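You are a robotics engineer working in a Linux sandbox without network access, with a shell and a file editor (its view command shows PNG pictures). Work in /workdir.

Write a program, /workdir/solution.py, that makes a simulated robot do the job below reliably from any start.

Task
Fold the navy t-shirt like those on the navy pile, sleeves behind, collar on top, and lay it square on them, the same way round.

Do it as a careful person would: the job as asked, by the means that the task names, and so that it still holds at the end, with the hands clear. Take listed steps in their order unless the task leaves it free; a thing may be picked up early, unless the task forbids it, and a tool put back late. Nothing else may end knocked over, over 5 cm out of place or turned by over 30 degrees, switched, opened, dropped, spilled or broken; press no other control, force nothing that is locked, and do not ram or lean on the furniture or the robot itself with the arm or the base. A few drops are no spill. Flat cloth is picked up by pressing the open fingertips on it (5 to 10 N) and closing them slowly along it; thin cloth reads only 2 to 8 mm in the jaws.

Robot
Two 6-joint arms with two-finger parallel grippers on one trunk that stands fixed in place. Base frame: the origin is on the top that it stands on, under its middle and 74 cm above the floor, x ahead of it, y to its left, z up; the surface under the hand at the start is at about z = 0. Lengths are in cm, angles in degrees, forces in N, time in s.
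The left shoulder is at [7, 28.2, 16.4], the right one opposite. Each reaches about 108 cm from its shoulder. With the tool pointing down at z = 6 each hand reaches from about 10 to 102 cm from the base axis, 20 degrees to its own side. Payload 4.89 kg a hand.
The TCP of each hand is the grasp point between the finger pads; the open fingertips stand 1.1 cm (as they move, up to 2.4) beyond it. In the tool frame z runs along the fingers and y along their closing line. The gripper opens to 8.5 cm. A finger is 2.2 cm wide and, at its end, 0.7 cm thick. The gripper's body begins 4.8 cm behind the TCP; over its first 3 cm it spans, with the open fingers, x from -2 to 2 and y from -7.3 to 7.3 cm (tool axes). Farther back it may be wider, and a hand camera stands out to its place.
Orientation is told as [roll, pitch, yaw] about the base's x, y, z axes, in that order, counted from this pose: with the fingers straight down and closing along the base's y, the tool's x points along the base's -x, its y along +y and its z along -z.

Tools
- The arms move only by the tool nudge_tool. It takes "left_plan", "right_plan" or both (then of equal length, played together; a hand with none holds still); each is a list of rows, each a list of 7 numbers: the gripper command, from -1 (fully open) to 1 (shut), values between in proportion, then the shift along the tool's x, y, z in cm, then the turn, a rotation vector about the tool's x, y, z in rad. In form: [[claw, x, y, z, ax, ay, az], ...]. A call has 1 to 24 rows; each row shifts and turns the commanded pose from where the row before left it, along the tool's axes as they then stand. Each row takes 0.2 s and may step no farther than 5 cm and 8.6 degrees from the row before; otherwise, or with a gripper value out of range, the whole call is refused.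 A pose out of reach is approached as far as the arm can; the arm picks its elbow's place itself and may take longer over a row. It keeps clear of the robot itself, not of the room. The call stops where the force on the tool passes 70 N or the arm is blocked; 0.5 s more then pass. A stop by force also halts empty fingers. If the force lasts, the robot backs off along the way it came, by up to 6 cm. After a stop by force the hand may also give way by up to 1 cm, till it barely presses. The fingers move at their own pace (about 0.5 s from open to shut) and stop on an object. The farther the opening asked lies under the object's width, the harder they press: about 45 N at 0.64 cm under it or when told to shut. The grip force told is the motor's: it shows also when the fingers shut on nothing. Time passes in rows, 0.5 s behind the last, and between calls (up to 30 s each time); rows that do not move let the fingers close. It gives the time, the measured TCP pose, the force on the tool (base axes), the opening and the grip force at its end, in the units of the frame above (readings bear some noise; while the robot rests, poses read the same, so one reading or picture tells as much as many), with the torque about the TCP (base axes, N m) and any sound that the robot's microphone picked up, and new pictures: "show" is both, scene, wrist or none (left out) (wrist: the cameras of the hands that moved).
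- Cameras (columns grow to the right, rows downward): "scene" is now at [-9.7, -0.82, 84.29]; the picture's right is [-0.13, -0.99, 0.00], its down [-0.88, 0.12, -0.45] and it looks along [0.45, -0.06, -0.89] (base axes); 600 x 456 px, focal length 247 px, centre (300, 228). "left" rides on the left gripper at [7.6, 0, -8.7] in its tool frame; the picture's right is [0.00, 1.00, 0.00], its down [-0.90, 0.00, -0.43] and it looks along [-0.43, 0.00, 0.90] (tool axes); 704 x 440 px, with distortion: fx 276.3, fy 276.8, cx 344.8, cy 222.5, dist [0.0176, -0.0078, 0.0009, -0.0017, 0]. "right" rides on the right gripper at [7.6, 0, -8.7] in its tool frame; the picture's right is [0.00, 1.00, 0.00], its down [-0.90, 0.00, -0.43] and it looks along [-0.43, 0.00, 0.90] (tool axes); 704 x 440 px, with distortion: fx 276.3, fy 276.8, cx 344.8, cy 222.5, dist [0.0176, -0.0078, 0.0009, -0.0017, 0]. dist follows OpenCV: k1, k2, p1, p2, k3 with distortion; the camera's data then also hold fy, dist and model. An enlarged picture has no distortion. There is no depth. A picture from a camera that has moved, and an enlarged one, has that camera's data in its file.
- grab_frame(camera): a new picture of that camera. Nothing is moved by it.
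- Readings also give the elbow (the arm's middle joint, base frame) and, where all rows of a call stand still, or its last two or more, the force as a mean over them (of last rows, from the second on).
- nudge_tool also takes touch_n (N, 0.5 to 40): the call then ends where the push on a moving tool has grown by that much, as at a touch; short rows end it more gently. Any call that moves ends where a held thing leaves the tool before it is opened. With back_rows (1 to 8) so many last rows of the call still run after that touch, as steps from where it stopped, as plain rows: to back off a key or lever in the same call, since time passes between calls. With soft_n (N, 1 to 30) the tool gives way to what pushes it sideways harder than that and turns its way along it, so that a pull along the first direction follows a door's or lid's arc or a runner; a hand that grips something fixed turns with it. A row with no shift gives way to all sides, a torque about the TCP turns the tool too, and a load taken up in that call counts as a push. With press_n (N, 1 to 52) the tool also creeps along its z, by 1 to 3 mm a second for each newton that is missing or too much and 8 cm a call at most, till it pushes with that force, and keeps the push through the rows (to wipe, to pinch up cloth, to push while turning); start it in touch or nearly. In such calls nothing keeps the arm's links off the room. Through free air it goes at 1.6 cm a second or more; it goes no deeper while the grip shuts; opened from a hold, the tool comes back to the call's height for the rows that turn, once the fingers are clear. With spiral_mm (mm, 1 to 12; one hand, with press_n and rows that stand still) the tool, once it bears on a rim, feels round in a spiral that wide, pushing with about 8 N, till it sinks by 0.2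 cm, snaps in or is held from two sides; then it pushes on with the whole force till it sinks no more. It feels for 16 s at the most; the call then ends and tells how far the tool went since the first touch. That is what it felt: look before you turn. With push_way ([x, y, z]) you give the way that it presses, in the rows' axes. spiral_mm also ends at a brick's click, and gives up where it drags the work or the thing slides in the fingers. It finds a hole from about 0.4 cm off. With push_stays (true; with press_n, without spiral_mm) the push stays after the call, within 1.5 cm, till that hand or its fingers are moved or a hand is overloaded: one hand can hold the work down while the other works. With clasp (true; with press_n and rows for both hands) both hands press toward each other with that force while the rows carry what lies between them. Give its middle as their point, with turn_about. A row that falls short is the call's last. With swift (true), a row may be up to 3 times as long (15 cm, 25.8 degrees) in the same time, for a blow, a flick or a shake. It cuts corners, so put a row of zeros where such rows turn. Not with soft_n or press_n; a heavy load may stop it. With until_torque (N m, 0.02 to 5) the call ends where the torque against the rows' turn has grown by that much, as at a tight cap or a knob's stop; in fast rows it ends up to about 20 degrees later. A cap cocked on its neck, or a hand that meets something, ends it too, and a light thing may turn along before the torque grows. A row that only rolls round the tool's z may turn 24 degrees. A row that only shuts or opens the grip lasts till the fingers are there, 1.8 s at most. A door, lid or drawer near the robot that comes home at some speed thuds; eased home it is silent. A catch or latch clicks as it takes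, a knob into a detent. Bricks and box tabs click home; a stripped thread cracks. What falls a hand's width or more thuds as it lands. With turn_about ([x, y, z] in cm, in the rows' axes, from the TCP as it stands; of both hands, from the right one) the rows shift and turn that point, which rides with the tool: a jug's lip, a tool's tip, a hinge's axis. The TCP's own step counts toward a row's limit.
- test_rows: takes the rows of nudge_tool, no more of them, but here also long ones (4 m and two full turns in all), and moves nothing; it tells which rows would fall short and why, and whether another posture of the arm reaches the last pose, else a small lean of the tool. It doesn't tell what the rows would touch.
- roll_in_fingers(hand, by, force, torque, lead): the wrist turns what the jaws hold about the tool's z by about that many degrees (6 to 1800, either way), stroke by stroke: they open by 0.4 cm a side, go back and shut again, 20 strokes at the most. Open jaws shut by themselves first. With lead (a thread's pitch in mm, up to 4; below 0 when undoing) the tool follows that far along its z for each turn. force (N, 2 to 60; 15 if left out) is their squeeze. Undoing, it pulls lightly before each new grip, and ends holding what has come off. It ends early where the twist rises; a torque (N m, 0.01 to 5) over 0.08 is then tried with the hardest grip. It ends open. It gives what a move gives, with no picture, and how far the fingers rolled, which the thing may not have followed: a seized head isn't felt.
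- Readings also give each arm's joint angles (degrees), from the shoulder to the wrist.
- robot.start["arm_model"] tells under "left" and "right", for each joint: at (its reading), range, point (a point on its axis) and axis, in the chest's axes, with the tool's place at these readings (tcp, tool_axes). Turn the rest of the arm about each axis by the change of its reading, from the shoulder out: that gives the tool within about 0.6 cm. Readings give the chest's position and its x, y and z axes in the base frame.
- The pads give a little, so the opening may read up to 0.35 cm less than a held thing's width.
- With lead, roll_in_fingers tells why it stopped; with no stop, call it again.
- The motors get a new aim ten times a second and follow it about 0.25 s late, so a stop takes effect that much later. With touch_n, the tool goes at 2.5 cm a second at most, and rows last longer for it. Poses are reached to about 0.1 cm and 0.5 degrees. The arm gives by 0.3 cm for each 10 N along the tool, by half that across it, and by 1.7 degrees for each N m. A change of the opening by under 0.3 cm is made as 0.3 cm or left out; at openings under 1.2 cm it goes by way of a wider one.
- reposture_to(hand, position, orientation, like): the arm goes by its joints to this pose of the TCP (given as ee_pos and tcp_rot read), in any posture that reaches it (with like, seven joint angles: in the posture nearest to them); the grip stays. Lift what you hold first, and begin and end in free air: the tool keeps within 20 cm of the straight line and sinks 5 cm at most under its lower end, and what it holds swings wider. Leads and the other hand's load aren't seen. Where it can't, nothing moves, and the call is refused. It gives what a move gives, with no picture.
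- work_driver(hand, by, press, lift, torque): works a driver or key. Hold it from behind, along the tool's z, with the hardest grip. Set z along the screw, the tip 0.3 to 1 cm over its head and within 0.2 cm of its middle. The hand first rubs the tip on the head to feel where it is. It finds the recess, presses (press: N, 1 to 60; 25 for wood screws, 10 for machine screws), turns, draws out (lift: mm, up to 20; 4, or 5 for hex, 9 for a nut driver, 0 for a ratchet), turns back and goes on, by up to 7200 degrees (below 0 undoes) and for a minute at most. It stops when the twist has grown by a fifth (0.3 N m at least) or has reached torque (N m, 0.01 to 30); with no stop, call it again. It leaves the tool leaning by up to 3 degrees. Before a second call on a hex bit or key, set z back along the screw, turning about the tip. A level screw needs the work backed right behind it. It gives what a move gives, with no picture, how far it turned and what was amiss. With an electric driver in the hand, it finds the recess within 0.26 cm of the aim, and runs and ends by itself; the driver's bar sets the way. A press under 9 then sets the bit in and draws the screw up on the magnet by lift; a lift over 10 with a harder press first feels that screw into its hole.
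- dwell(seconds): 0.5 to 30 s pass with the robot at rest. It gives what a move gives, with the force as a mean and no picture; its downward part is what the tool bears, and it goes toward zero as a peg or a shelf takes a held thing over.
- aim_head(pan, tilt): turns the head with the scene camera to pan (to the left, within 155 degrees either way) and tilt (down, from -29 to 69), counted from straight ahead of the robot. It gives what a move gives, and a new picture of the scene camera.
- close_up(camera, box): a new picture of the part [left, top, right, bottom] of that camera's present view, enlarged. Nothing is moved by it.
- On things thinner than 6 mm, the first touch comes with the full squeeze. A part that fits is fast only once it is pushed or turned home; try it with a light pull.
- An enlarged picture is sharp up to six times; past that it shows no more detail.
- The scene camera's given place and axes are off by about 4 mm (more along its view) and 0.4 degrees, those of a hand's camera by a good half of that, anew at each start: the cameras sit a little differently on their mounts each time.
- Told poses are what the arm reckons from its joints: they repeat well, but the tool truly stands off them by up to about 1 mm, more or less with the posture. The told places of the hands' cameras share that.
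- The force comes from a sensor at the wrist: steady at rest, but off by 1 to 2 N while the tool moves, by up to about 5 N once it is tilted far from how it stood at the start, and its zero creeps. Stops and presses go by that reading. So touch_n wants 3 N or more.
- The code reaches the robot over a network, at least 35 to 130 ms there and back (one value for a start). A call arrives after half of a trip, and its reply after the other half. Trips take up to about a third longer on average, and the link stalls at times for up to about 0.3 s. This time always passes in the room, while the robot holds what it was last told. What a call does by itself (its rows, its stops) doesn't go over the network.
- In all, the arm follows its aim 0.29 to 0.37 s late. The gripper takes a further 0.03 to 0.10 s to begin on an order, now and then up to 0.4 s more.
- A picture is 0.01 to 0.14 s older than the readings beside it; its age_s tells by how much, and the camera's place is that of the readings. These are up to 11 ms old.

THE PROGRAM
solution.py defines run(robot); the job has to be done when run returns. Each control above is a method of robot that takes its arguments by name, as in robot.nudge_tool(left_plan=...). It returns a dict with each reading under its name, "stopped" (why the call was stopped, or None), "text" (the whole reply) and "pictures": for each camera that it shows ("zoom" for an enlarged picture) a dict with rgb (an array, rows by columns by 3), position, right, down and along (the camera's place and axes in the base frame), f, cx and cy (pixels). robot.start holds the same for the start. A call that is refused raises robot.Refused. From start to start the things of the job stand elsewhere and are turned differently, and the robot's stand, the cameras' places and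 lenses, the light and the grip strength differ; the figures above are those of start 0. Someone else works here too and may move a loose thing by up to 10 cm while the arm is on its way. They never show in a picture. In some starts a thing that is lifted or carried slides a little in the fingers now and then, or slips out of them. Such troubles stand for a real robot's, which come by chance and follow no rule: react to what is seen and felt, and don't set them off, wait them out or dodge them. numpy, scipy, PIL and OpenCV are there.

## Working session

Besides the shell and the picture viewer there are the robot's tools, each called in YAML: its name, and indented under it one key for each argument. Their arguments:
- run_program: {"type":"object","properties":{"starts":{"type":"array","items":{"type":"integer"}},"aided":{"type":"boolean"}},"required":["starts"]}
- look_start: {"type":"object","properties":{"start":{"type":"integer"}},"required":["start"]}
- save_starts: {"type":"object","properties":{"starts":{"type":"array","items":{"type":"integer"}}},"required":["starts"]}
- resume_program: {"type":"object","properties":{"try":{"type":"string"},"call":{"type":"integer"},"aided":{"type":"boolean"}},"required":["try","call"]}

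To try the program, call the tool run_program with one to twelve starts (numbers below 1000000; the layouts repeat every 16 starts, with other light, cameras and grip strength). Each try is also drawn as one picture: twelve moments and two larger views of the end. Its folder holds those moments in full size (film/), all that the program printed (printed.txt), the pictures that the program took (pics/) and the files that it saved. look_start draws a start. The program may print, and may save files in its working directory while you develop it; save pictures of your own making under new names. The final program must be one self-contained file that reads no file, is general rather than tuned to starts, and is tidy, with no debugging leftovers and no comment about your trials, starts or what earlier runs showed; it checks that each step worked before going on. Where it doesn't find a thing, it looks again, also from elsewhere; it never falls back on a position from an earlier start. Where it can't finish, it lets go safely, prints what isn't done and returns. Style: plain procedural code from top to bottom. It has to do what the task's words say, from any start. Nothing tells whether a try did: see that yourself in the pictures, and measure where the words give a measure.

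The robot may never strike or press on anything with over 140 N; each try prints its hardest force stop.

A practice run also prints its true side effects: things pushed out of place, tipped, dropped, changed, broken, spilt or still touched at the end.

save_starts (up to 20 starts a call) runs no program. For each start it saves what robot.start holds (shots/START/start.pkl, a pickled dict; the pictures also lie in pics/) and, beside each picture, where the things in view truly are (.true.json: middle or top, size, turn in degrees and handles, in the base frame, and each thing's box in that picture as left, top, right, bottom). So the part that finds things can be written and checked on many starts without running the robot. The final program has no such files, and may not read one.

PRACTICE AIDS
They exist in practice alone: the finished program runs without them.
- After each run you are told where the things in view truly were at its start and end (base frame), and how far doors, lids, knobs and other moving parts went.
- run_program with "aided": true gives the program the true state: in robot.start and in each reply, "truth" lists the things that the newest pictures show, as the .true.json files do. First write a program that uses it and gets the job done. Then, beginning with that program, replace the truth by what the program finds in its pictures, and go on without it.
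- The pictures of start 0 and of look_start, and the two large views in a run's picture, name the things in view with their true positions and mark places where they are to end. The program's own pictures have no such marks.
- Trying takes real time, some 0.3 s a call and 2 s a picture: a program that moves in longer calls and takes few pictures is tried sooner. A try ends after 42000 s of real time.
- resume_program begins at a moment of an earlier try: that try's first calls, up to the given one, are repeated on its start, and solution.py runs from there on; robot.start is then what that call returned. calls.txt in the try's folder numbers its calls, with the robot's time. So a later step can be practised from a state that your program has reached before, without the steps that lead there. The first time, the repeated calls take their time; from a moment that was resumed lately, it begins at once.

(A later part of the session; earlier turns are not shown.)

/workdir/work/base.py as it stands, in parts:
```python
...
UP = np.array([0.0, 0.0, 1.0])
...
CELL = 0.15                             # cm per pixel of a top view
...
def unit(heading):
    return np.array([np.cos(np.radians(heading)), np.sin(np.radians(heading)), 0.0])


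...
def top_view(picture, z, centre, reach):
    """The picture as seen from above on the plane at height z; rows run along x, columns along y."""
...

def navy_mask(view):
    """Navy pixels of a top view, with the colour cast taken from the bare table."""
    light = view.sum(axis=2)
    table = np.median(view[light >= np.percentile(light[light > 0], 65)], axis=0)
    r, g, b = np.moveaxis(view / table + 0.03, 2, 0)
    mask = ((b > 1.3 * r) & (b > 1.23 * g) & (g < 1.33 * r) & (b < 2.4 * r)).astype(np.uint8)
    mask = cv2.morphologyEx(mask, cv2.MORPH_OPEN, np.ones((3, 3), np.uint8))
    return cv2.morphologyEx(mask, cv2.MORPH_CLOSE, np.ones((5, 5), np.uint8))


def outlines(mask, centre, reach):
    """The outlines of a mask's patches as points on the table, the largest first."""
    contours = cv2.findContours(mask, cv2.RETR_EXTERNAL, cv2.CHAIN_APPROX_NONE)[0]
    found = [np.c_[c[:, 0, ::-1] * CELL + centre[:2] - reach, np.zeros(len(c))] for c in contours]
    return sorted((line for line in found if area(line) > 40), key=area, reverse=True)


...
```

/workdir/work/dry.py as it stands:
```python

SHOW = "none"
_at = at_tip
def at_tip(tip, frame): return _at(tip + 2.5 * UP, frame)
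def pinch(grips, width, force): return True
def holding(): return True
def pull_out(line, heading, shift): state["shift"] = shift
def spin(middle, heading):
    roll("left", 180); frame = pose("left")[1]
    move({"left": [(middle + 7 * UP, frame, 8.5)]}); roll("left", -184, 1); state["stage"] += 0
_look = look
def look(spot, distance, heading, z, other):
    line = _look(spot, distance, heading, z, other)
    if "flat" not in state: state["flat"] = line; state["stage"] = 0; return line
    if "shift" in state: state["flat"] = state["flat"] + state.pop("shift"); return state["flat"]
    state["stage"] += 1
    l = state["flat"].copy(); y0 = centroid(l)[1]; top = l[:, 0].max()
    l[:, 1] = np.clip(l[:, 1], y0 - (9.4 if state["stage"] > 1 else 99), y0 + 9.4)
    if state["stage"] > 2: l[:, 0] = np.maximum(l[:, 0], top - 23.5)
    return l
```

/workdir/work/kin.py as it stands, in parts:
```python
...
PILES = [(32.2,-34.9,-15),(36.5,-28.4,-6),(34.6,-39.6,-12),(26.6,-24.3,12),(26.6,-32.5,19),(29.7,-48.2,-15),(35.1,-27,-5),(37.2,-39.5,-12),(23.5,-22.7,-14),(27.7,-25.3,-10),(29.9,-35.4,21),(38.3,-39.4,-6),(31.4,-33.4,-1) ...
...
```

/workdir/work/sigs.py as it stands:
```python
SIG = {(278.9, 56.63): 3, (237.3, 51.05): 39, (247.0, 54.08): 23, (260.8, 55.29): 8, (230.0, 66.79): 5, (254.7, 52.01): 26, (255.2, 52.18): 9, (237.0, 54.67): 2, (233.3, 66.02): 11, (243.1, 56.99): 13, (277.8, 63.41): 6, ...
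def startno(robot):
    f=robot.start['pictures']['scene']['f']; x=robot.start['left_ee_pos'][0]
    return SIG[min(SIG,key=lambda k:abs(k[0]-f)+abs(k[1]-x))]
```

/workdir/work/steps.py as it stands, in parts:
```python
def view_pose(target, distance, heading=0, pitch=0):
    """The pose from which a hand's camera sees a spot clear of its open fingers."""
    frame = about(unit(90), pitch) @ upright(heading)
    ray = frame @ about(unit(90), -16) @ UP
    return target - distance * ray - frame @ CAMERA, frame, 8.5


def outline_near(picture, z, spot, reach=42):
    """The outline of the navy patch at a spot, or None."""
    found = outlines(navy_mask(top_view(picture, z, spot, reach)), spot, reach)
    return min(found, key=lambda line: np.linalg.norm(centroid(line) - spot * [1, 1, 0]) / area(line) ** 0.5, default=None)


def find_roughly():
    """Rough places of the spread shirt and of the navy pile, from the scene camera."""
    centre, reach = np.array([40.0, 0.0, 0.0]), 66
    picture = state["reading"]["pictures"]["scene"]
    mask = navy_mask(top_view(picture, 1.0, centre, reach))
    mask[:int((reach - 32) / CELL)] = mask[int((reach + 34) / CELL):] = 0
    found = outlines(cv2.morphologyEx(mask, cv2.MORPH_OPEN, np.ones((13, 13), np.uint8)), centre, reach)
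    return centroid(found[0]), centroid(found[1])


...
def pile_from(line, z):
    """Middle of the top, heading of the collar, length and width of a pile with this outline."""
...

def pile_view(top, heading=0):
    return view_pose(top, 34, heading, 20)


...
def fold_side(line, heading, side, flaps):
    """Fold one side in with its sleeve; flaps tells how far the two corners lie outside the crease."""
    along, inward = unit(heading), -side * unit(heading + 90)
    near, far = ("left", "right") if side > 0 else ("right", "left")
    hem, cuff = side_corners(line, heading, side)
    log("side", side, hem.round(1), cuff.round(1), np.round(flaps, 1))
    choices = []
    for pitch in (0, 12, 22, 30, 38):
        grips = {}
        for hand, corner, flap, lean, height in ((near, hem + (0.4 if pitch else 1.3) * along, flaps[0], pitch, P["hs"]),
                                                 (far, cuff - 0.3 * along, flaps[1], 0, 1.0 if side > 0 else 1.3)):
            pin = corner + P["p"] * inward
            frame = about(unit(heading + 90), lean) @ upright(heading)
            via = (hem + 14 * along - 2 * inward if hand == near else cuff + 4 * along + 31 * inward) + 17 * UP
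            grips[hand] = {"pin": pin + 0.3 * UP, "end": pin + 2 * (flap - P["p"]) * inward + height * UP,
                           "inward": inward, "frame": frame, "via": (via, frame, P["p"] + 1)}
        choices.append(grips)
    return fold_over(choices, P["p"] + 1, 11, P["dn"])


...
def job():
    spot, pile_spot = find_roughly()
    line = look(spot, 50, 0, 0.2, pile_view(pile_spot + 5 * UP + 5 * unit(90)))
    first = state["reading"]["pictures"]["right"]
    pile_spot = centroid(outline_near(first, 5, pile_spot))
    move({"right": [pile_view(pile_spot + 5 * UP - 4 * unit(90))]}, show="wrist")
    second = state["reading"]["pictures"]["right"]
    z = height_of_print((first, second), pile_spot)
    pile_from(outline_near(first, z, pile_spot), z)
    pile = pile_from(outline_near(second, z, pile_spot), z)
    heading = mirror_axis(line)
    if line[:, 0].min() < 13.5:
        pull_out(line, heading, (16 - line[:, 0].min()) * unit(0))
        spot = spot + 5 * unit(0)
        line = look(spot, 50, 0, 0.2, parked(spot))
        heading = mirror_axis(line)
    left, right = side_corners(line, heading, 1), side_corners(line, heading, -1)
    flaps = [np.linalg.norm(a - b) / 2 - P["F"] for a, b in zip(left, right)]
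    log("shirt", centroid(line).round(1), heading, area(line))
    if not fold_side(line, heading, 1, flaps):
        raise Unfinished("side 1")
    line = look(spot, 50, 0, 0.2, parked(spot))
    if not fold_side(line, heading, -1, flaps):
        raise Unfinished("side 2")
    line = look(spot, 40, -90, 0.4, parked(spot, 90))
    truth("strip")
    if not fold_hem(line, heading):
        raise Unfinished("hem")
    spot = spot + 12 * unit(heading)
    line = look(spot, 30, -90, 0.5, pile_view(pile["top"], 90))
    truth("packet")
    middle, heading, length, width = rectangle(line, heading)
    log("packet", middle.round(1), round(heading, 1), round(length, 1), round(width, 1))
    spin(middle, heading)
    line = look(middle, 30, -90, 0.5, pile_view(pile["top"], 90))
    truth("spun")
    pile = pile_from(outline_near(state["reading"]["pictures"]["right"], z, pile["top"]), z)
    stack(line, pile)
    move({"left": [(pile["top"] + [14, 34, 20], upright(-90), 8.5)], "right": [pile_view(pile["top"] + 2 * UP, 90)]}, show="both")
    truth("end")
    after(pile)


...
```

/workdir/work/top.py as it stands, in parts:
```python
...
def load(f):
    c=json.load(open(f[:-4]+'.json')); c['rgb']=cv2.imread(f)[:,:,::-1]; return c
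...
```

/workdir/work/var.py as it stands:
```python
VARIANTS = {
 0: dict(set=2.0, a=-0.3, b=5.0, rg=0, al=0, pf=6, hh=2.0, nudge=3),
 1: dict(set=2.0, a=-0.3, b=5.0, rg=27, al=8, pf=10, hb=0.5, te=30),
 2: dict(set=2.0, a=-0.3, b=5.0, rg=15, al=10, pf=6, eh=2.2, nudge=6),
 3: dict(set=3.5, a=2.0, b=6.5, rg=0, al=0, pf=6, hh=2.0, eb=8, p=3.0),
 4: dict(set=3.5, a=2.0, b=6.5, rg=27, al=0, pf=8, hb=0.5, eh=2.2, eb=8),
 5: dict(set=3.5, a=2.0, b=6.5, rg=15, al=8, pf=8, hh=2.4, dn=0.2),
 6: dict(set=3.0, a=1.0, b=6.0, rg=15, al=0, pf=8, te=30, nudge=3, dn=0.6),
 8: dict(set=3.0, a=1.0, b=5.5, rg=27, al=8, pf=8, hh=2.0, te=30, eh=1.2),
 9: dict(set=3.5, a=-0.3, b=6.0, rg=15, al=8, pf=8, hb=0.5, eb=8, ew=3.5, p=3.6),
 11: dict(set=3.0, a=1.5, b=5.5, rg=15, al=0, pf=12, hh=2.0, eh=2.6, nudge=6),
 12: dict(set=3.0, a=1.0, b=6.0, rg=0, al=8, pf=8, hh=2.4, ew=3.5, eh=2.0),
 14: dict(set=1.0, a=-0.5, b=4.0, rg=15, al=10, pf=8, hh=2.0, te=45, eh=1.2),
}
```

run_program:
  starts: [2,3,4,5,8,11,12,14]

```text
start 2: the program ran to its end; ended at 75 s after 32 calls; force stops 0; side effects: none; picture: runs/010_start2/film.png
truly, at the start (base frame, cm): navy t-shirt middle [38.1, 2.0, 0.2], its own corners (two of the hem, then the upper outer ends) [[15.0, -14.7, 0.2], [15.0, 18.6, 0.2], [49.6, 27.2, 0.3], [49.6, -23.2, 0.3]], the middle of its top edge [58.4, 2.0, 0.2], 100% lying open; mailing bags pack middle [62.5, 45.0, 1.8], turned -90.0 degrees; folded red t-shirt middle [36.5, 40.8, 3.1], turned -89.0 degrees; folded red t-shirt middle [36.9, 40.1, 1.0], turned -91.0 degrees; tissue paper pack middle [62.5, -41.0, 1.8], turned -90.0 degrees; folded navy t-shirt middle [34.6, -39.6, 5.2], turned -102.0 degrees; folded navy t-shirt middle [34.4,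 -40.2, 3.1], turned -101.0 degrees; folded navy t-shirt middle [34.8, -40.7, 1.0], turned -103.0 degrees
truly, at the end (base frame, cm): navy t-shirt middle [38.1, 2.0, 0.2], its own corners (two of the hem, then the upper outer ends) [[15.0, -14.7, 0.2], [15.0, 18.6, 0.2], [49.6, 27.2, 0.3], [49.6, -23.2, 0.3]], the middle of its top edge [58.4, 2.0, 0.2], 100% lying open; folded navy t-shirt middle [34.6, -39.6, 5.2], turned -102.0 degrees; folded navy t-shirt middle [34.4, -40.2, 3.1], turned -101.0 degrees; folded navy t-shirt middle [34.8, -40.7, 1.0], turned -103.0 degrees; tissue paper pack middle [62.5, -41.0, 1.8], turned -90.0 degrees; lens cleaner bottle middle [61.8, -77.0, 21.4], turned -70.0 degrees

start 3: the program ran to its end; ended at 7 s after 8 calls; force stops 0; side effects: none; picture: runs/010_start3/film.png
truly, at the start (base frame, cm): navy t-shirt middle [38.1, 12.0, 0.2], its own corners (two of the hem, then the upper outer ends) [[15.0, -4.7, 0.2], [15.0, 28.6, 0.2], [49.6, 37.2, 0.3], [49.6, -13.2, 0.3]], the middle of its top edge [58.4, 12.0, 0.2], 100% lying open; mailing bags pack middle [62.5, 55.0, 1.8], turned -90.0 degrees; folded red t-shirt middle [36.5, 50.8, 3.1], turned -89.0 degrees; tissue paper pack middle [62.5, -31.0, 1.8], turned -90.0 degrees; folded red t-shirt middle [36.9, 50.1, 1.0], turned -91.0 degrees; folded navy t-shirt middle [26.6, -24.3, 5.2], turned -78.0 degrees; folded navy t-shirt middle [26.6, -23.9, 3.1], turned -77.0 degrees; folded navy t-shirt middle [27.3, -24.2, 1.0], turned -80.0 degrees
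truly, at the end (base frame, cm): navy t-shirt middle [38.1, 12.0, 0.2], its own corners (two of the hem, then the upper outer ends) [[15.0, -4.7, 0.2], [15.0, 28.6, 0.2], [49.6, 37.2, 0.3], [49.6, -13.2, 0.3]], the middle of its top edge [58.4, 12.0, 0.2], 100% lying open; folded navy t-shirt middle [26.6, -24.3, 5.2], turned -78.0 degrees; folded navy t-shirt middle [26.6, -23.9, 3.1], turned -77.0 degrees; folded navy t-shirt middle [27.3, -24.2, 1.0], turned -80.0 degrees

start 4: the program ran to its end; ended at 67 s after 29 calls; force stops 0; side effects: none; picture: runs/010_start4/film.png
truly, at the start (base frame, cm): navy t-shirt middle [38.1, 7.0, 0.2], its own corners (two of the hem, then the upper outer ends) [[15.0, -9.7, 0.2], [15.0, 23.6, 0.2], [49.6, 32.2, 0.3], [49.6, -18.2, 0.3]], the middle of its top edge [58.4, 7.0, 0.2], 100% lying open; mailing bags pack middle [62.5, 50.0, 1.8], turned -90.0 degrees; tissue paper pack middle [62.5, -36.0, 1.8], turned -90.0 degrees; folded red t-shirt middle [36.5, 45.8, 3.1], turned -89.0 degrees; folded red t-shirt middle [36.9, 45.1, 1.0], turned -91.0 degrees; folded navy t-shirt middle [26.6, -32.5, 5.2], turned -71.0 degrees; folded navy t-shirt middle [26.5, -32.7, 3.1], turned -70.0 degrees; folded navy t-shirt middle [27.3, -32.8, 1.0], turned -72.0 degrees
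truly, at the end (base frame, cm): navy t-shirt middle [38.1, 7.0, 0.2], its own corners (two of the hem, then the upper outer ends) [[15.0, -9.7, 0.2], [15.0, 23.6, 0.2], [49.6, 32.2, 0.3], [49.6, -18.2, 0.3]], the middle of its top edge [58.4, 7.0, 0.2], 100% lying open; folded navy t-shirt middle [26.6, -32.5, 5.2], turned -71.0 degrees; folded navy t-shirt middle [26.5, -32.7, 3.1], turned -70.0 degrees; folded navy t-shirt middle [27.3, -32.8, 1.0], turned -72.0 degrees; tissue paper pack middle [62.5, -36.0, 1.8], turned -90.0 degrees; microfibre lens cloth middle [28.1, -76.2, 16.1], its own corners [[18.3, -67.8, 16.2], [19.6, -85.5, 16.1], [37.3, -84.3, 16.2], [36.0, -66.7, 16.1]], 100% lying open

start 5: the program ran to its end; ended at 67 s after 30 calls; force stops 0; side effects: none; picture: runs/010_start5/film.png
truly, at the start (base frame, cm): navy t-shirt middle [38.1, -8.0, 0.2], its own corners (two of the hem, then the upper outer ends) [[15.0, -24.7, 0.2], [15.0, 8.6, 0.2], [49.6, 17.2, 0.3], [49.6, -33.2, 0.3]], the middle of its top edge [58.4, -8.0, 0.2], 100% lying open; mailing bags pack middle [62.5, 35.0, 1.8], turned -90.0 degrees; tissue paper pack middle [62.5, -51.0, 1.8], turned -90.0 degrees; folded navy t-shirt middle [29.7, -48.2, 5.2], turned -105.0 degrees; folded navy t-shirt middle [29.4, -48.6, 3.1], turned -103.0 degrees; folded navy t-shirt middle [29.9, -49.1, 1.0], turned -106.0 degrees; folded red t-shirt middle [36.5, 30.8, 3.1], turned -89.0 degrees; folded red t-shirt middle [36.9, 30.1, 1.0], turned -91.0 degrees
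truly, at the end (base frame, cm): navy t-shirt middle [38.1, -8.0, 0.2], its own corners (two of the hem, then the upper outer ends) [[15.0, -24.7, 0.2], [15.0, 8.6, 0.2], [49.6, 17.2, 0.3], [49.6, -33.2, 0.3]], the middle of its top edge [58.4, -8.0, 0.2], 100% lying open; folded navy t-shirt middle [29.7, -48.2, 5.2], turned -105.0 degrees; folded navy t-shirt middle [29.4, -48.6, 3.1], turned -103.0 degrees; folded navy t-shirt middle [29.9, -49.1, 1.0], turned -106.0 degrees; tissue paper pack middle [62.5, -51.0, 1.8], turned -90.0 degrees; lens cleaner bottle middle [61.8, -87.0, 21.4], turned -70.0 degrees

start 8: the program ran to its end; ended at 7 s after 8 calls; force stops 0; side effects: none; picture: runs/010_start8/film.png
truly, at the start (base frame, cm): navy t-shirt middle [38.1, 12.0, 0.2], its own corners (two of the hem, then the upper outer ends) [[15.0, -4.7, 0.2], [15.0, 28.6, 0.2], [49.6, 37.2, 0.3], [49.6, -13.2, 0.3]], the middle of its top edge [58.4, 12.0, 0.2], 100% lying open; mailing bags pack middle [62.5, 55.0, 1.8], turned -90.0 degrees; folded red t-shirt middle [36.5, 50.8, 3.1], turned -89.0 degrees; tissue paper pack middle [62.5, -31.0, 1.8], turned -90.0 degrees; folded red t-shirt middle [36.9, 50.1, 1.0], turned -91.0 degrees; folded navy t-shirt middle [23.5, -22.7, 5.2], turned -104.0 degrees; folded navy t-shirt middle [23.3, -23.3, 3.1], turned -103.0 degrees
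truly, at the end (base frame, cm): navy t-shirt middle [38.1, 12.0, 0.2], its own corners (two of the hem, then the upper outer ends) [[15.0, -4.7, 0.2], [15.0, 28.6, 0.2], [49.6, 37.2, 0.3], [49.6, -13.2, 0.3]], the middle of its top edge [58.4, 12.0, 0.2], 100% lying open; folded navy t-shirt middle [23.5, -22.7, 5.2], turned -104.0 degrees; folded navy t-shirt middle [23.3, -23.3, 3.1], turned -103.0 degrees; folded navy t-shirt middle [23.7, -23.8, 1.0], turned -105.0 degrees

start 11: the program ran to its end; ended at 78 s after 32 calls; force stops 0; side effects: none; picture: runs/010_start11/film.png
truly, at the start (base frame, cm): navy t-shirt middle [38.1, -3.0, 0.2], its own corners (two of the hem, then the upper outer ends) [[15.0, -19.7, 0.2], [15.0, 13.6, 0.2], [49.6, 22.2, 0.3], [49.6, -28.2, 0.3]], the middle of its top edge [58.4, -3.0, 0.2], 100% lying open; folded navy t-shirt middle [38.3, -39.4, 5.2], turned -96.0 degrees; mailing bags pack middle [62.5, 40.0, 1.8], turned -90.0 degrees; folded navy t-shirt middle [38.1, -39.9, 3.1], turned -95.0 degrees; folded navy t-shirt middle [38.6, -40.7, 1.0], turned -98.0 degrees; tissue paper pack middle [62.5, -46.0, 1.8], turned -90.0 degrees; folded red t-shirt middle [36.5, 35.8, 3.1], turned -89.0 degrees; folded red t-shirt middle [36.9, 35.1, 1.0], turned -91.0 degrees
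truly, at the end (base frame, cm): navy t-shirt middle [38.1, -3.0, 0.2], its own corners (two of the hem, then the upper outer ends) [[15.0, -19.7, 0.2], [15.0, 13.6, 0.2], [49.6, 22.2, 0.3], [49.6, -28.2, 0.3]], the middle of its top edge [58.4, -3.0, 0.2], 100% lying open; mailing bags pack middle [62.5, 40.0, 1.8], turned -90.0 degrees; folded red t-shirt middle [36.5, 35.8, 3.1], turned -89.0 degrees; folded red t-shirt middle [36.9, 35.1, 1.0], turned -91.0 degrees; folded navy t-shirt middle [38.3, -39.4, 5.2], turned -96.0 degrees; folded navy t-shirt middle [38.1, -39.9, 3.1], turned -95.0 degrees; folded navy t-shirt middle [38.6, -40.7, 1.0], turned -98.0 degrees

start 12: the program ran to its end; ended at 71 s after 29 calls; force stops 0; side effects: none; picture: runs/010_start12/film.png
truly, at the start (base frame, cm): navy t-shirt middle [33.1, 7.0, 0.2], its own corners (two of the hem, then the upper outer ends) [[10.0, -9.7, 0.2], [10.0, 23.6, 0.2], [44.6, 32.2, 0.3], [44.6, -18.2, 0.3]], the middle of its top edge [53.4, 7.0, 0.2], 100% lying open; folded red t-shirt middle [31.5, 45.8, 3.1], turned -89.0 degrees; mailing bags pack middle [57.5, 50.0, 1.8], turned -90.0 degrees; folded red t-shirt middle [31.9, 45.1, 1.0], turned -91.0 degrees; tissue paper pack middle [57.5, -36.0, 1.8], turned -90.0 degrees; folded navy t-shirt middle [31.4, -33.4, 5.2], turned -91.0 degrees; folded navy t-shirt middle [31.4, -33.4, 3.1], turned -90.0 degrees; folded navy t-shirt middle [31.8, -34.1, 1.0], turned -92.0 degrees
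truly, at the end (base frame, cm): navy t-shirt middle [33.1, 7.0, 0.2], its own corners (two of the hem, then the upper outer ends) [[10.0, -9.7, 0.2], [10.0, 23.6, 0.2], [44.6, 32.2, 0.3], [44.6, -18.2, 0.3]], the middle of its top edge [53.4, 7.0, 0.2], 100% lying open; folded navy t-shirt middle [31.4, -33.4, 5.2], turned -91.0 degrees; folded navy t-shirt middle [31.4, -33.4, 3.1], turned -90.0 degrees; folded navy t-shirt middle [31.8, -34.1, 1.0], turned -92.0 degrees; tissue paper pack middle [57.5, -36.0, 1.8], turned -90.0 degrees; lens cleaner pump middle [56.8, -72.0, 28.0], slid to -0.0 (shut 0.0, open 0.6); lens cleaner bottle middle [56.8, -72.0, 21.4], turned -70.0 degrees
truly, parts that move: lens cleaner pump slides from 0 (shut) to 6 (open) mm: -0 at the start, -0 to -0 on the way, -0 at the end

start 14: the program ran to its end; ended at 7 s after 8 calls; force stops 0; side effects: none; picture: runs/010_start14/film.png
truly, at the start (base frame, cm): navy t-shirt middle [38.1, 12.0, 0.2], its own corners (two of the hem, then the upper outer ends) [[15.0, -4.7, 0.2], [15.0, 28.6, 0.2], [49.6, 37.2, 0.3], [49.6, -13.2, 0.3]], the middle of its top edge [58.4, 12.0, 0.2], 100% lying open; folded red t-shirt middle [36.5, 50.8, 3.1], turned -89.0 degrees; mailing bags pack middle [62.5, 55.0, 1.8], turned -90.0 degrees; folded red t-shirt middle [36.9, 50.1, 1.0], turned -91.0 degrees; tissue paper pack middle [62.5, -31.0, 1.8], turned -90.0 degrees; folded navy t-shirt middle [24.2, -20.6, 5.2], turned -109.0 degrees; folded navy t-shirt middle [23.9, -20.7, 3.1], turned -108.0 degrees
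truly, at the end (base frame, cm): navy t-shirt middle [38.1, 12.0, 0.2], its own corners (two of the hem, then the upper outer ends) [[15.0, -4.7, 0.2], [15.0, 28.6, 0.2], [49.6, 37.2, 0.3], [49.6, -13.2, 0.3]], the middle of its top edge [58.4, 12.0, 0.2], 100% lying open; folded navy t-shirt middle [24.2, -20.6, 5.2], turned -109.0 degrees; folded navy t-shirt middle [23.9, -20.7, 3.1], turned -108.0 degrees; folded navy t-shirt middle [24.3, -21.2, 1.0], turned -110.0 degrees
```

```bash
cd /workdir; for n in 3 12; do echo "== $n"; cut -c1-200 runs/010_start$n/log.txt; done; for n in 2 4 5 8 11 14; do echo "== $n"; grep -E "pile|shirt|stopped|end pose|Not|no:" runs/010_start$n/log.txt | cut -c1-130 | head -9; done
```

```text
== 3
3 {'set': 3.5, 'a': 2.0, 'b': 6.5, 'rg': 0, 'al': 0, 'pf': 6, 'hh': 2.0, 'eb': 8, 'p': 3.0}
pile [ 26.2 -24.4   0. ] 5.8 13.6 21.8 17.9 [10.03 10.67]
pile [ 26.  -24.3   0. ] 5.8 11.8 21.6 18.0 [10.02 10.57]
shirt [37.3 12.   0. ] 0.25 1590.4124881298198
side 1 [14.8 28.5  0. ] [48.6 37.9  0. ] [ 6.9 16.3]
   no: left hand would fall short: row 2, 3, 4, 5, 6, 7, 8, 9 (row 2: the arm would meet the robot's body; short by 7.3 cm and 0.0 degrees; another posture of the arm reaches th
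   no: left hand would fall short: row 2, 3, 4, 5, 6, 7, 8 (row 2: the arm would meet the robot's body; short by 4.4 cm and 0.0 degrees; another posture of the arm reaches the l
   no: left hand would fall short: row 2, 3, 4, 5 (row 2: the arm would meet the robot's body; short by 1.6 cm and 0.0 degrees; another posture of the arm reaches the last pose)
   no: left hand would fall short: row 3 (row 3: the arm would meet the robot's body; short by 3.0 cm and 0.0 degrees; another posture of the arm reaches the last pose)
   no: right hand would fall short: row 2, 3 (row 2: the arm would meet the other arm; short by 3.9 cm and 0.0 degrees; another posture of the arm reaches the last pose)
Not done: the shirt's edge is out of the arms' reach
== 12
12 {'set': 3.0, 'a': 1.0, 'b': 6.0, 'rg': 0, 'al': 8, 'pf': 8, 'hh': 2.4, 'ew': 3.5, 'eh': 2.0}
pile [ 31.6 -33.5   0. ] 5.4 0.0 21.8 18.2 [10.12 10.72]
pile [ 31.6 -33.5   0. ] 5.4 0.0 21.8 18.2 [10.1  10.74]
shirt [38.7  6.9  0. ] -0.25 1585.4175011646062
side 1 [16.2 23.5  0. ] [50.1 32.7  0. ] [ 6.9 16.2]
over t=14.6 w=0.0,0.0 z=5.83,5.85 
side -1 [16.1 -9.6  0. ] [ 50. -19.   0.] [ 6.9 16.2]
over t=26.1 w=0.0,0.0 z=6.15,5.81 
hem [49.4  6.9  0. ] 0.0 18.8 -0.5 18.8 44.8
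over t=38.6 w=0.0,0.0 z=7.15,7.43 
packet [49.1  6.9  0. ] 0.0 23.5 18.8
pile [ 31.5 -33.2   0. ] 5.4 0.0 21.9 19.1 [10.22 10.83]
packet [49.1  6.9  0. ] 0.0 23.5 18.8
end pose 0 0
hang t=58.5 w=0.0,0.0 z=31.57,31.67 
laid t=66.4 w=0.0,0.0 z=12.23,12.19 
== 2
pile [ 34.9 -39.5   0. ] 5.6 -11.3 21.7 18.0 [10.08 10.64]
pile [ 35.  -39.4   0. ] 5.6 -11.7 21.7 18.1 [10.09 10.63]
shirt [37.5  1.9  0. ] 0.0 1569.5437357865253
pile [ 34.9 -39.2   0. ] 5.6 -11.9 21.9 18.5 [10.27 10.75]
end pose 0 15
== 4
pile [ 26.1 -32.7   0. ] 5.7 19.8 21.6 17.8 [10.04 10.58]
pile [ 25.5 -32.9   0. ] 5.7 -160.3 22.8 18.0 [10.63 10.17]
shirt [37.1  7.   0. ] 0.0 1564.8187601831698
   no: left hand would fall short: row 3 (row 3: the arm would meet the robot's body; short by 0.5 cm and 0.0 degrees; another pos
pile [ 26.6 -33.4   0. ] 5.7 20.1 21.9 19.1 [10.13 10.35]
end pose 0 27
== 5
pile [ 29.5 -47.9   0. ] 5.8 -13.6 21.6 17.9 [10.   10.56]
pile [ 29.5 -47.9   0. ] 5.8 -14.3 21.6 18.0 [10.02 10.57]
shirt [37.3 -7.7  0. ] -0.25 1548.978755598089
   no: right hand would fall short: row 2, 3 (row 2: the arm would meet the robot's body; short by 0.4 cm and 0.0 degrees; another
   no: right hand would fall short: row 3 (row 3: the arm would meet the robot's body; short by 1.3 cm and 0.0 degrees; another po
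pile [ 30.  -48.2   0. ] 5.8 -14.5 21.7 18.1 [10.16 10.64]
end pose 0 15
== 8
pile [ 23.6 -22.8   0. ] 5.2 -12.7 21.7 18.0 [10.09 10.64]
pile [ 23.6 -22.7   0. ] 5.2 -14.3 21.6 18.1 [10.08 10.6 ]
shirt [37.5 11.8  0. ] -0.25 1543.7024894744509
   no: left hand would fall short: row 2, 3, 4, 5, 6, 7, 8, 9 (row 2: the arm would meet the robot's body; short by 6.4 cm and 0.0
   no: left hand would fall short: row 2, 3, 4, 5, 6, 7 (row 2: the arm would meet the robot's body; short by 3.6 cm and 0.0 degre
   no: left hand would fall short: row 2, 3, 4, 5 (row 2: the arm would meet the robot's body; short by 0.7 cm and 0.0 degrees; an
   no: left hand would fall short: row 3 (row 3: the arm would meet the robot's body; short by 0.4 cm and 0.0 degrees; another pos
   no: right hand would fall short: row 2, 3 (row 2: the arm would meet the other arm; short by 4.9 cm and 0.0 degrees; another po
Not done: the shirt's edge is out of the arms' reach
== 11
pile [ 38.4 -39.4   0. ] 5.5 -5.0 21.6 17.7 [ 9.93 10.57]
pile [ 38.  -23.5   0. ] 5.5 -90.5 51.1 38.5 [13.85 13.47]
shirt [37.3 -3.   0. ] -0.25 1566.2474932643454
pile [38.9 -7.2  0. ] 5.5 -89.2 44.1 38.2 [14.29 13.53]
end pose 0 15
== 14
pile [ 24.  -20.3   0. ] 6.2 -18.2 21.7 17.9 [10.07 10.62]
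pile [ 24.  -20.3   0. ] 6.2 -18.2 21.7 18.0 [10.06 10.64]
shirt [37.3 11.8  0. ] 0.25 1544.0849941044207
   no: left hand would fall short: row 2, 3, 4, 5, 6, 7, 8, 9 (row 2: the arm would meet the robot's body; short by 6.5 cm and 0.0
   no: left hand would fall short: row 2, 3, 4, 5, 6, 7 (row 2: the arm would meet the robot's body; short by 3.7 cm and 0.0 degre
   no: left hand would fall short: row 2, 3, 4, 5 (row 2: the arm would meet the robot's body; short by 0.9 cm and 0.0 degrees; an
   no: left hand would fall short: row 3 (row 3: the arm would meet the robot's body; short by 1.3 cm and 0.0 degrees; another pos
   no: right hand would fall short: row 2, 3 (row 2: the arm would meet the other arm; short by 4.3 cm and 0.0 degrees; another po
Not done: the shirt's edge is out of the arms' reach
```

```bash
cd /workdir; cat > work/t2.py <<'E'
import sys,glob; sys.path.insert(0,'work')
from top import load
from kin import PILES
def log(*a): pass
exec(open('work/base.py').read())
def ld(f):
    c=load(f)
    for k in ('position','right','down','along'): c[k]=np.array(c[k])
    return c
if __name__=='__main__':
  rows=[]
  for n in (4,11):
    fs=sorted(glob.glob(f'runs/010_start{n}/pics/*_right.png')); ims=[]
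    for f in [fs[1],fs[2],fs[-2],fs[-1]]:
        cx,cy,a=PILES[n]; v=top_view(ld(f),5.7,np.array([cx,cy,0]),26); m=navy_mask(v)
        im=(255*(v[:,:,::-1]/255)**.7).astype('u1').copy(); cv2.drawContours(im,cv2.findContours(m,cv2.RETR_EXTERNAL,cv2.CHAIN_APPROX_NONE)[0],-1,(0,255,255),1); ims.append(im[::-1,::-1])
    rows.append(np.hstack(ims))
  cv2.imwrite('work/v.png',np.vstack(rows))
E
python3 work/t2.py
```

```text
(no output)
```

View /workdir/work/v.png

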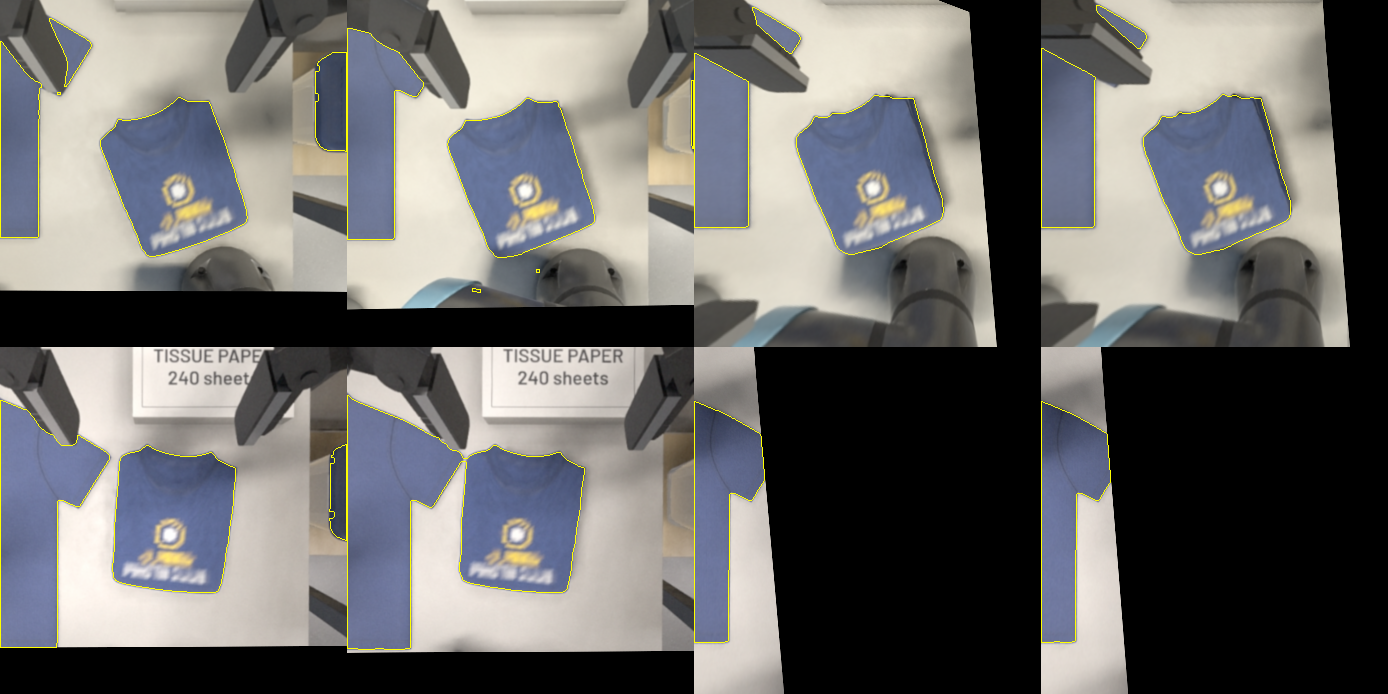

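```bash
cd /workdir; python3 - <<'E'
s=open('work/base.py').read()
s=s.replace("(b > 1.3 * r) & (b > 1.23 * g)","(b > 1.38 * r) & (b > 1.28 * g)")
s=s.replace('''def navy_mask(view):
    """Navy pixels of a top view, with the colour cast taken from the bare table."""''','''def navy_mask(view, thinnest):
    """Navy parts of a top view that are at least so wide; the colour cast is taken from the bare table."""''')
s=s.replace('''    mask = cv2.morphologyEx(mask, cv2.MORPH_OPEN, np.ones((3, 3), np.uint8))
    return cv2.morphologyEx(mask, cv2.MORPH_CLOSE, np.ones((5, 5), np.uint8))''','''    mask = cv2.morphologyEx(mask, cv2.MORPH_OPEN, np.ones((3, 3), np.uint8))
    mask = cv2.morphologyEx(mask, cv2.MORPH_CLOSE, np.ones((5, 5), np.uint8))
    cv2.drawContours(mask, cv2.findContours(mask, cv2.RETR_EXTERNAL, cv2.CHAIN_APPROX_SIMPLE)[0], -1, 1, cv2.FILLED)
    size = int(thinnest / CELL) | 1
    return cv2.morphologyEx(mask, cv2.MORPH_OPEN, cv2.getStructuringElement(cv2.MORPH_ELLIPSE, (size, size)))''')
open('work/base.py','w').write(s)
s=open('work/steps.py').read()
s=s.replace("def outline_near(picture, z, spot, reach=42):","def outline_near(picture, z, spot, thinnest=0.3, reach=42):").replace("navy_mask(top_view(picture, z, spot, reach))","navy_mask(top_view(picture, z, spot, reach), thinnest)")
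s=s.replace("navy_mask(top_view(picture, 1.0, centre, reach))","navy_mask(top_view(picture, 1.0, centre, reach), 2)").replace("outlines(cv2.morphologyEx(mask, cv2.MORPH_OPEN, np.ones((13, 13), np.uint8)), centre, reach)","outlines(mask, centre, reach)")
s=s.replace('''def pile_view(top, heading=0):
    return view_pose(top, 34, heading, 20)''','''def pile_view(top):
    return view_pose(top, 34, 0, 18)''').replace('pile_view(pile["top"], 90)','pile_view(pile["top"])').replace('2 * UP, 90)','2 * UP)')
s=s.replace("pile_spot + 5 * UP + 5 * unit(90)","pile_spot + 5 * UP + 12 * unit(90)").replace("pile_spot + 5 * UP - 4 * unit(90)","pile_spot + 5 * UP + 2 * unit(90)")
s=s.replace("outline_near(first, 5, pile_spot)","outline_near(first, 5, pile_spot, 1.3)").replace("    pile_from(outline_near(first, z, pile_spot), z)\n","").replace("outline_near(second, z, pile_spot)","outline_near(second, z, pile_spot, 1.3)").replace('["right"], z, pile["top"])','["right"], z, pile["top"], 1.3)')
s=s.replace("for pitch in (0, 12, 22, 30, 38):","for pitch, far_pitch in ((0, 0), (12, 0), (22, 0), (30, 0), (33, 0), (33, 12), (38, 20)):").replace("(0.4 if pitch else 1.3)","(1.0 if pitch else 1.3)").replace("(far, cuff - 0.3 * along, flaps[1], 0,","(far, cuff - (1.0 if far_pitch else 0.3) * along, flaps[1], far_pitch,")
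s=s.replace("(16 - line[:, 0].min())","(14.5 - line[:, 0].min())")
open('work/steps.py','w').write(s)
s=open('work/dbg.py').read().replace('2 * UP, 90)','2 * UP)'); open('work/dbg.py','w').write(s)
E
cat work/base.py work/steps.py work/sigs.py work/var.py work/dbg.py work/dry.py > solution.py
```

```text
(no output)
```

run_program:
  starts: [3,12,14]

```text
start 3: the program ran to its end; ended at 71 s after 32 calls; force stops 0; side effects: none; picture: runs/011_start3/film.png
truly, at the start (base frame, cm): navy t-shirt middle [38.1, 12.0, 0.2], its own corners (two of the hem, then the upper outer ends) [[15.0, -4.7, 0.2], [15.0, 28.6, 0.2], [49.6, 37.2, 0.3], [49.6, -13.2, 0.3]], the middle of its top edge [58.4, 12.0, 0.2], 100% lying open; mailing bags pack middle [62.5, 55.0, 1.8], turned -90.0 degrees; folded red t-shirt middle [36.5, 50.8, 3.1], turned -89.0 degrees; tissue paper pack middle [62.5, -31.0, 1.8], turned -90.0 degrees; folded red t-shirt middle [36.9, 50.1, 1.0], turned -91.0 degrees; folded navy t-shirt middle [26.6, -24.3, 5.2], turned -78.0 degrees; folded navy t-shirt middle [26.6, -23.9, 3.1], turned -77.0 degrees; folded navy t-shirt middle [27.3, -24.2, 1.0], turned -80.0 degrees
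truly, at the end (base frame, cm): navy t-shirt middle [38.1, 12.0, 0.2], its own corners (two of the hem, then the upper outer ends) [[15.0, -4.7, 0.2], [15.0, 28.6, 0.2], [49.6, 37.2, 0.3], [49.6, -13.2, 0.3]], the middle of its top edge [58.4, 12.0, 0.2], 100% lying open; folded navy t-shirt middle [26.6, -24.3, 5.2], turned -78.0 degrees; folded navy t-shirt middle [26.6, -23.9, 3.1], turned -77.0 degrees; folded navy t-shirt middle [27.3, -24.2, 1.0], turned -80.0 degrees; tissue paper pack middle [62.5, -31.0, 1.8], turned -90.0 degrees

start 12: the program ran to its end; ended at 71 s after 30 calls; force stops 0; side effects: none; picture: runs/011_start12/film.png
truly, at the start (base frame, cm): navy t-shirt middle [33.1, 7.0, 0.2], its own corners (two of the hem, then the upper outer ends) [[10.0, -9.7, 0.2], [10.0, 23.6, 0.2], [44.6, 32.2, 0.3], [44.6, -18.2, 0.3]], the middle of its top edge [53.4, 7.0, 0.2], 100% lying open; folded red t-shirt middle [31.5, 45.8, 3.1], turned -89.0 degrees; mailing bags pack middle [57.5, 50.0, 1.8], turned -90.0 degrees; folded red t-shirt middle [31.9, 45.1, 1.0], turned -91.0 degrees; tissue paper pack middle [57.5, -36.0, 1.8], turned -90.0 degrees; folded navy t-shirt middle [31.4, -33.4, 5.2], turned -91.0 degrees; folded navy t-shirt middle [31.4, -33.4, 3.1], turned -90.0 degrees; folded navy t-shirt middle [31.8, -34.1, 1.0], turned -92.0 degrees
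truly, at the end (base frame, cm): navy t-shirt middle [33.1, 7.0, 0.2], its own corners (two of the hem, then the upper outer ends) [[10.0, -9.7, 0.2], [10.0, 23.6, 0.2], [44.6, 32.2, 0.3], [44.6, -18.2, 0.3]], the middle of its top edge [53.4, 7.0, 0.2], 100% lying open; folded navy t-shirt middle [31.4, -33.4, 5.2], turned -91.0 degrees; folded navy t-shirt middle [31.4, -33.4, 3.1], turned -90.0 degrees; folded navy t-shirt middle [31.8, -34.1, 1.0], turned -92.0 degrees; tissue paper pack middle [57.5, -36.0, 1.8], turned -90.0 degrees; lens cleaner pump middle [56.8, -72.0, 28.0], slid to -0.0 (shut 0.0, open 0.6); lens cleaner bottle middle [56.8, -72.0, 21.4], turned -70.0 degrees
truly, parts that move: lens cleaner pump slides from 0 (shut) to 6 (open) mm: -0 at the start, -0 to -0 on the way, -0 at the end

start 14: the program ran to its end; ended at 70 s after 31 calls; force stops 0; side effects: none; picture: runs/011_start14/film.png
truly, at the start (base frame, cm): navy t-shirt middle [38.1, 12.0, 0.2], its own corners (two of the hem, then the upper outer ends) [[15.0, -4.7, 0.2], [15.0, 28.6, 0.2], [49.6, 37.2, 0.3], [49.6, -13.2, 0.3]], the middle of its top edge [58.4, 12.0, 0.2], 100% lying open; folded red t-shirt middle [36.5, 50.8, 3.1], turned -89.0 degrees; mailing bags pack middle [62.5, 55.0, 1.8], turned -90.0 degrees; folded red t-shirt middle [36.9, 50.1, 1.0], turned -91.0 degrees; tissue paper pack middle [62.5, -31.0, 1.8], turned -90.0 degrees; folded navy t-shirt middle [24.2, -20.6, 5.2], turned -109.0 degrees; folded navy t-shirt middle [23.9, -20.7, 3.1], turned -108.0 degrees
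truly, at the end (base frame, cm): navy t-shirt middle [38.1, 12.0, 0.2], its own corners (two of the hem, then the upper outer ends) [[15.0, -4.7, 0.2], [15.0, 28.6, 0.2], [49.6, 37.2, 0.3], [49.6, -13.2, 0.3]], the middle of its top edge [58.4, 12.0, 0.2], 100% lying open; folded navy t-shirt middle [24.2, -20.6, 5.2], turned -109.0 degrees; folded navy t-shirt middle [23.9, -20.7, 3.1], turned -108.0 degrees; folded navy t-shirt middle [24.3, -21.2, 1.0], turned -110.0 degrees; folded red t-shirt middle [36.5, 50.8, 3.1], turned -89.0 degrees; folded red t-shirt middle [36.9, 50.1, 1.0], turned -91.0 degrees
```

```bash
cd /workdir; for n in 3 12 14; do echo "== $n"; grep -E "pile|shirt|stopped|end pose|Not|no:|laid" runs/011_start$n/log.txt | cut -c1-130 ; done
```

```text
== 3
pile [ 26.  -24.5   0. ] 5.8 13.7 21.6 17.8 [ 9.97 10.55]
shirt [37.2 12.   0. ] 0.25 1583.3699836094156
   no: left hand would fall short: row 2, 3, 4, 5, 6, 7, 8, 9 (row 2: the arm would meet the robot's body; short by 7.3 cm and 0.0
   no: left hand would fall short: row 2, 3, 4, 5, 6, 7 (row 2: the arm would meet the robot's body; short by 4.0 cm and 0.0 degre
   no: left hand would fall short: row 2, 3, 4, 5 (row 2: the arm would meet the robot's body; short by 1.0 cm and 0.0 degrees; an
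   no: left hand would fall short: row 3 (row 3: the arm would meet the robot's body; short by 1.6 cm and 0.0 degrees; another pos
pile [ 26.1 -24.4   0. ] 5.8 13.7 21.6 17.8 [ 9.95 10.57]
end pose 0 0
laid t=64.9 w=0.0,0.0 z=12.24,12.18 
== 12
pile [ 31.6 -33.4   0. ] 5.7 0.0 21.4 17.9 [ 9.98 10.58]
shirt [37.   6.9  0. ] 0.0 1579.1287375552877
   no: left hand would fall short: row 3 (row 3: the arm would meet the robot's body; short by 1.9 cm and 0.0 degrees; another pos
pile [ 31.6 -33.4   0. ] 5.7 0.0 21.5 17.7 [10.06 10.54]
end pose 0 0
laid t=65.8 w=0.0,0.0 z=12.46,12.47 
== 14
pile [ 23.9 -20.3   0. ] 6.3 -18.2 21.4 17.8 [10.04 10.48]
shirt [37.3 11.8  0. ] 0.0 1533.8587480336341
   no: left hand would fall short: row 2, 3, 4, 5, 6, 7, 8, 9 (row 2: the arm would meet the robot's body; short by 6.4 cm and 0.0
   no: left hand would fall short: row 2, 3, 4, 5, 6 (row 2: the arm would meet the robot's body; short by 3.1 cm and 0.0 degrees;
   no: left hand would fall short: row 3, 4 (row 3: the arm would meet the robot's body; short by 4.1 cm and 0.0 degrees; another 
pile [ 23.9 -20.3   0. ] 6.3 -18.2 21.5 17.8 [10.03 10.52]
end pose 45 15
laid t=65.0 w=0.0,0.0 z=11.76,11.64 
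```

```bash
cd /workdir; cat work/base.py work/steps.py work/sigs.py work/var.py work/dbg.py > solution.py
```

```text
(no output)
```

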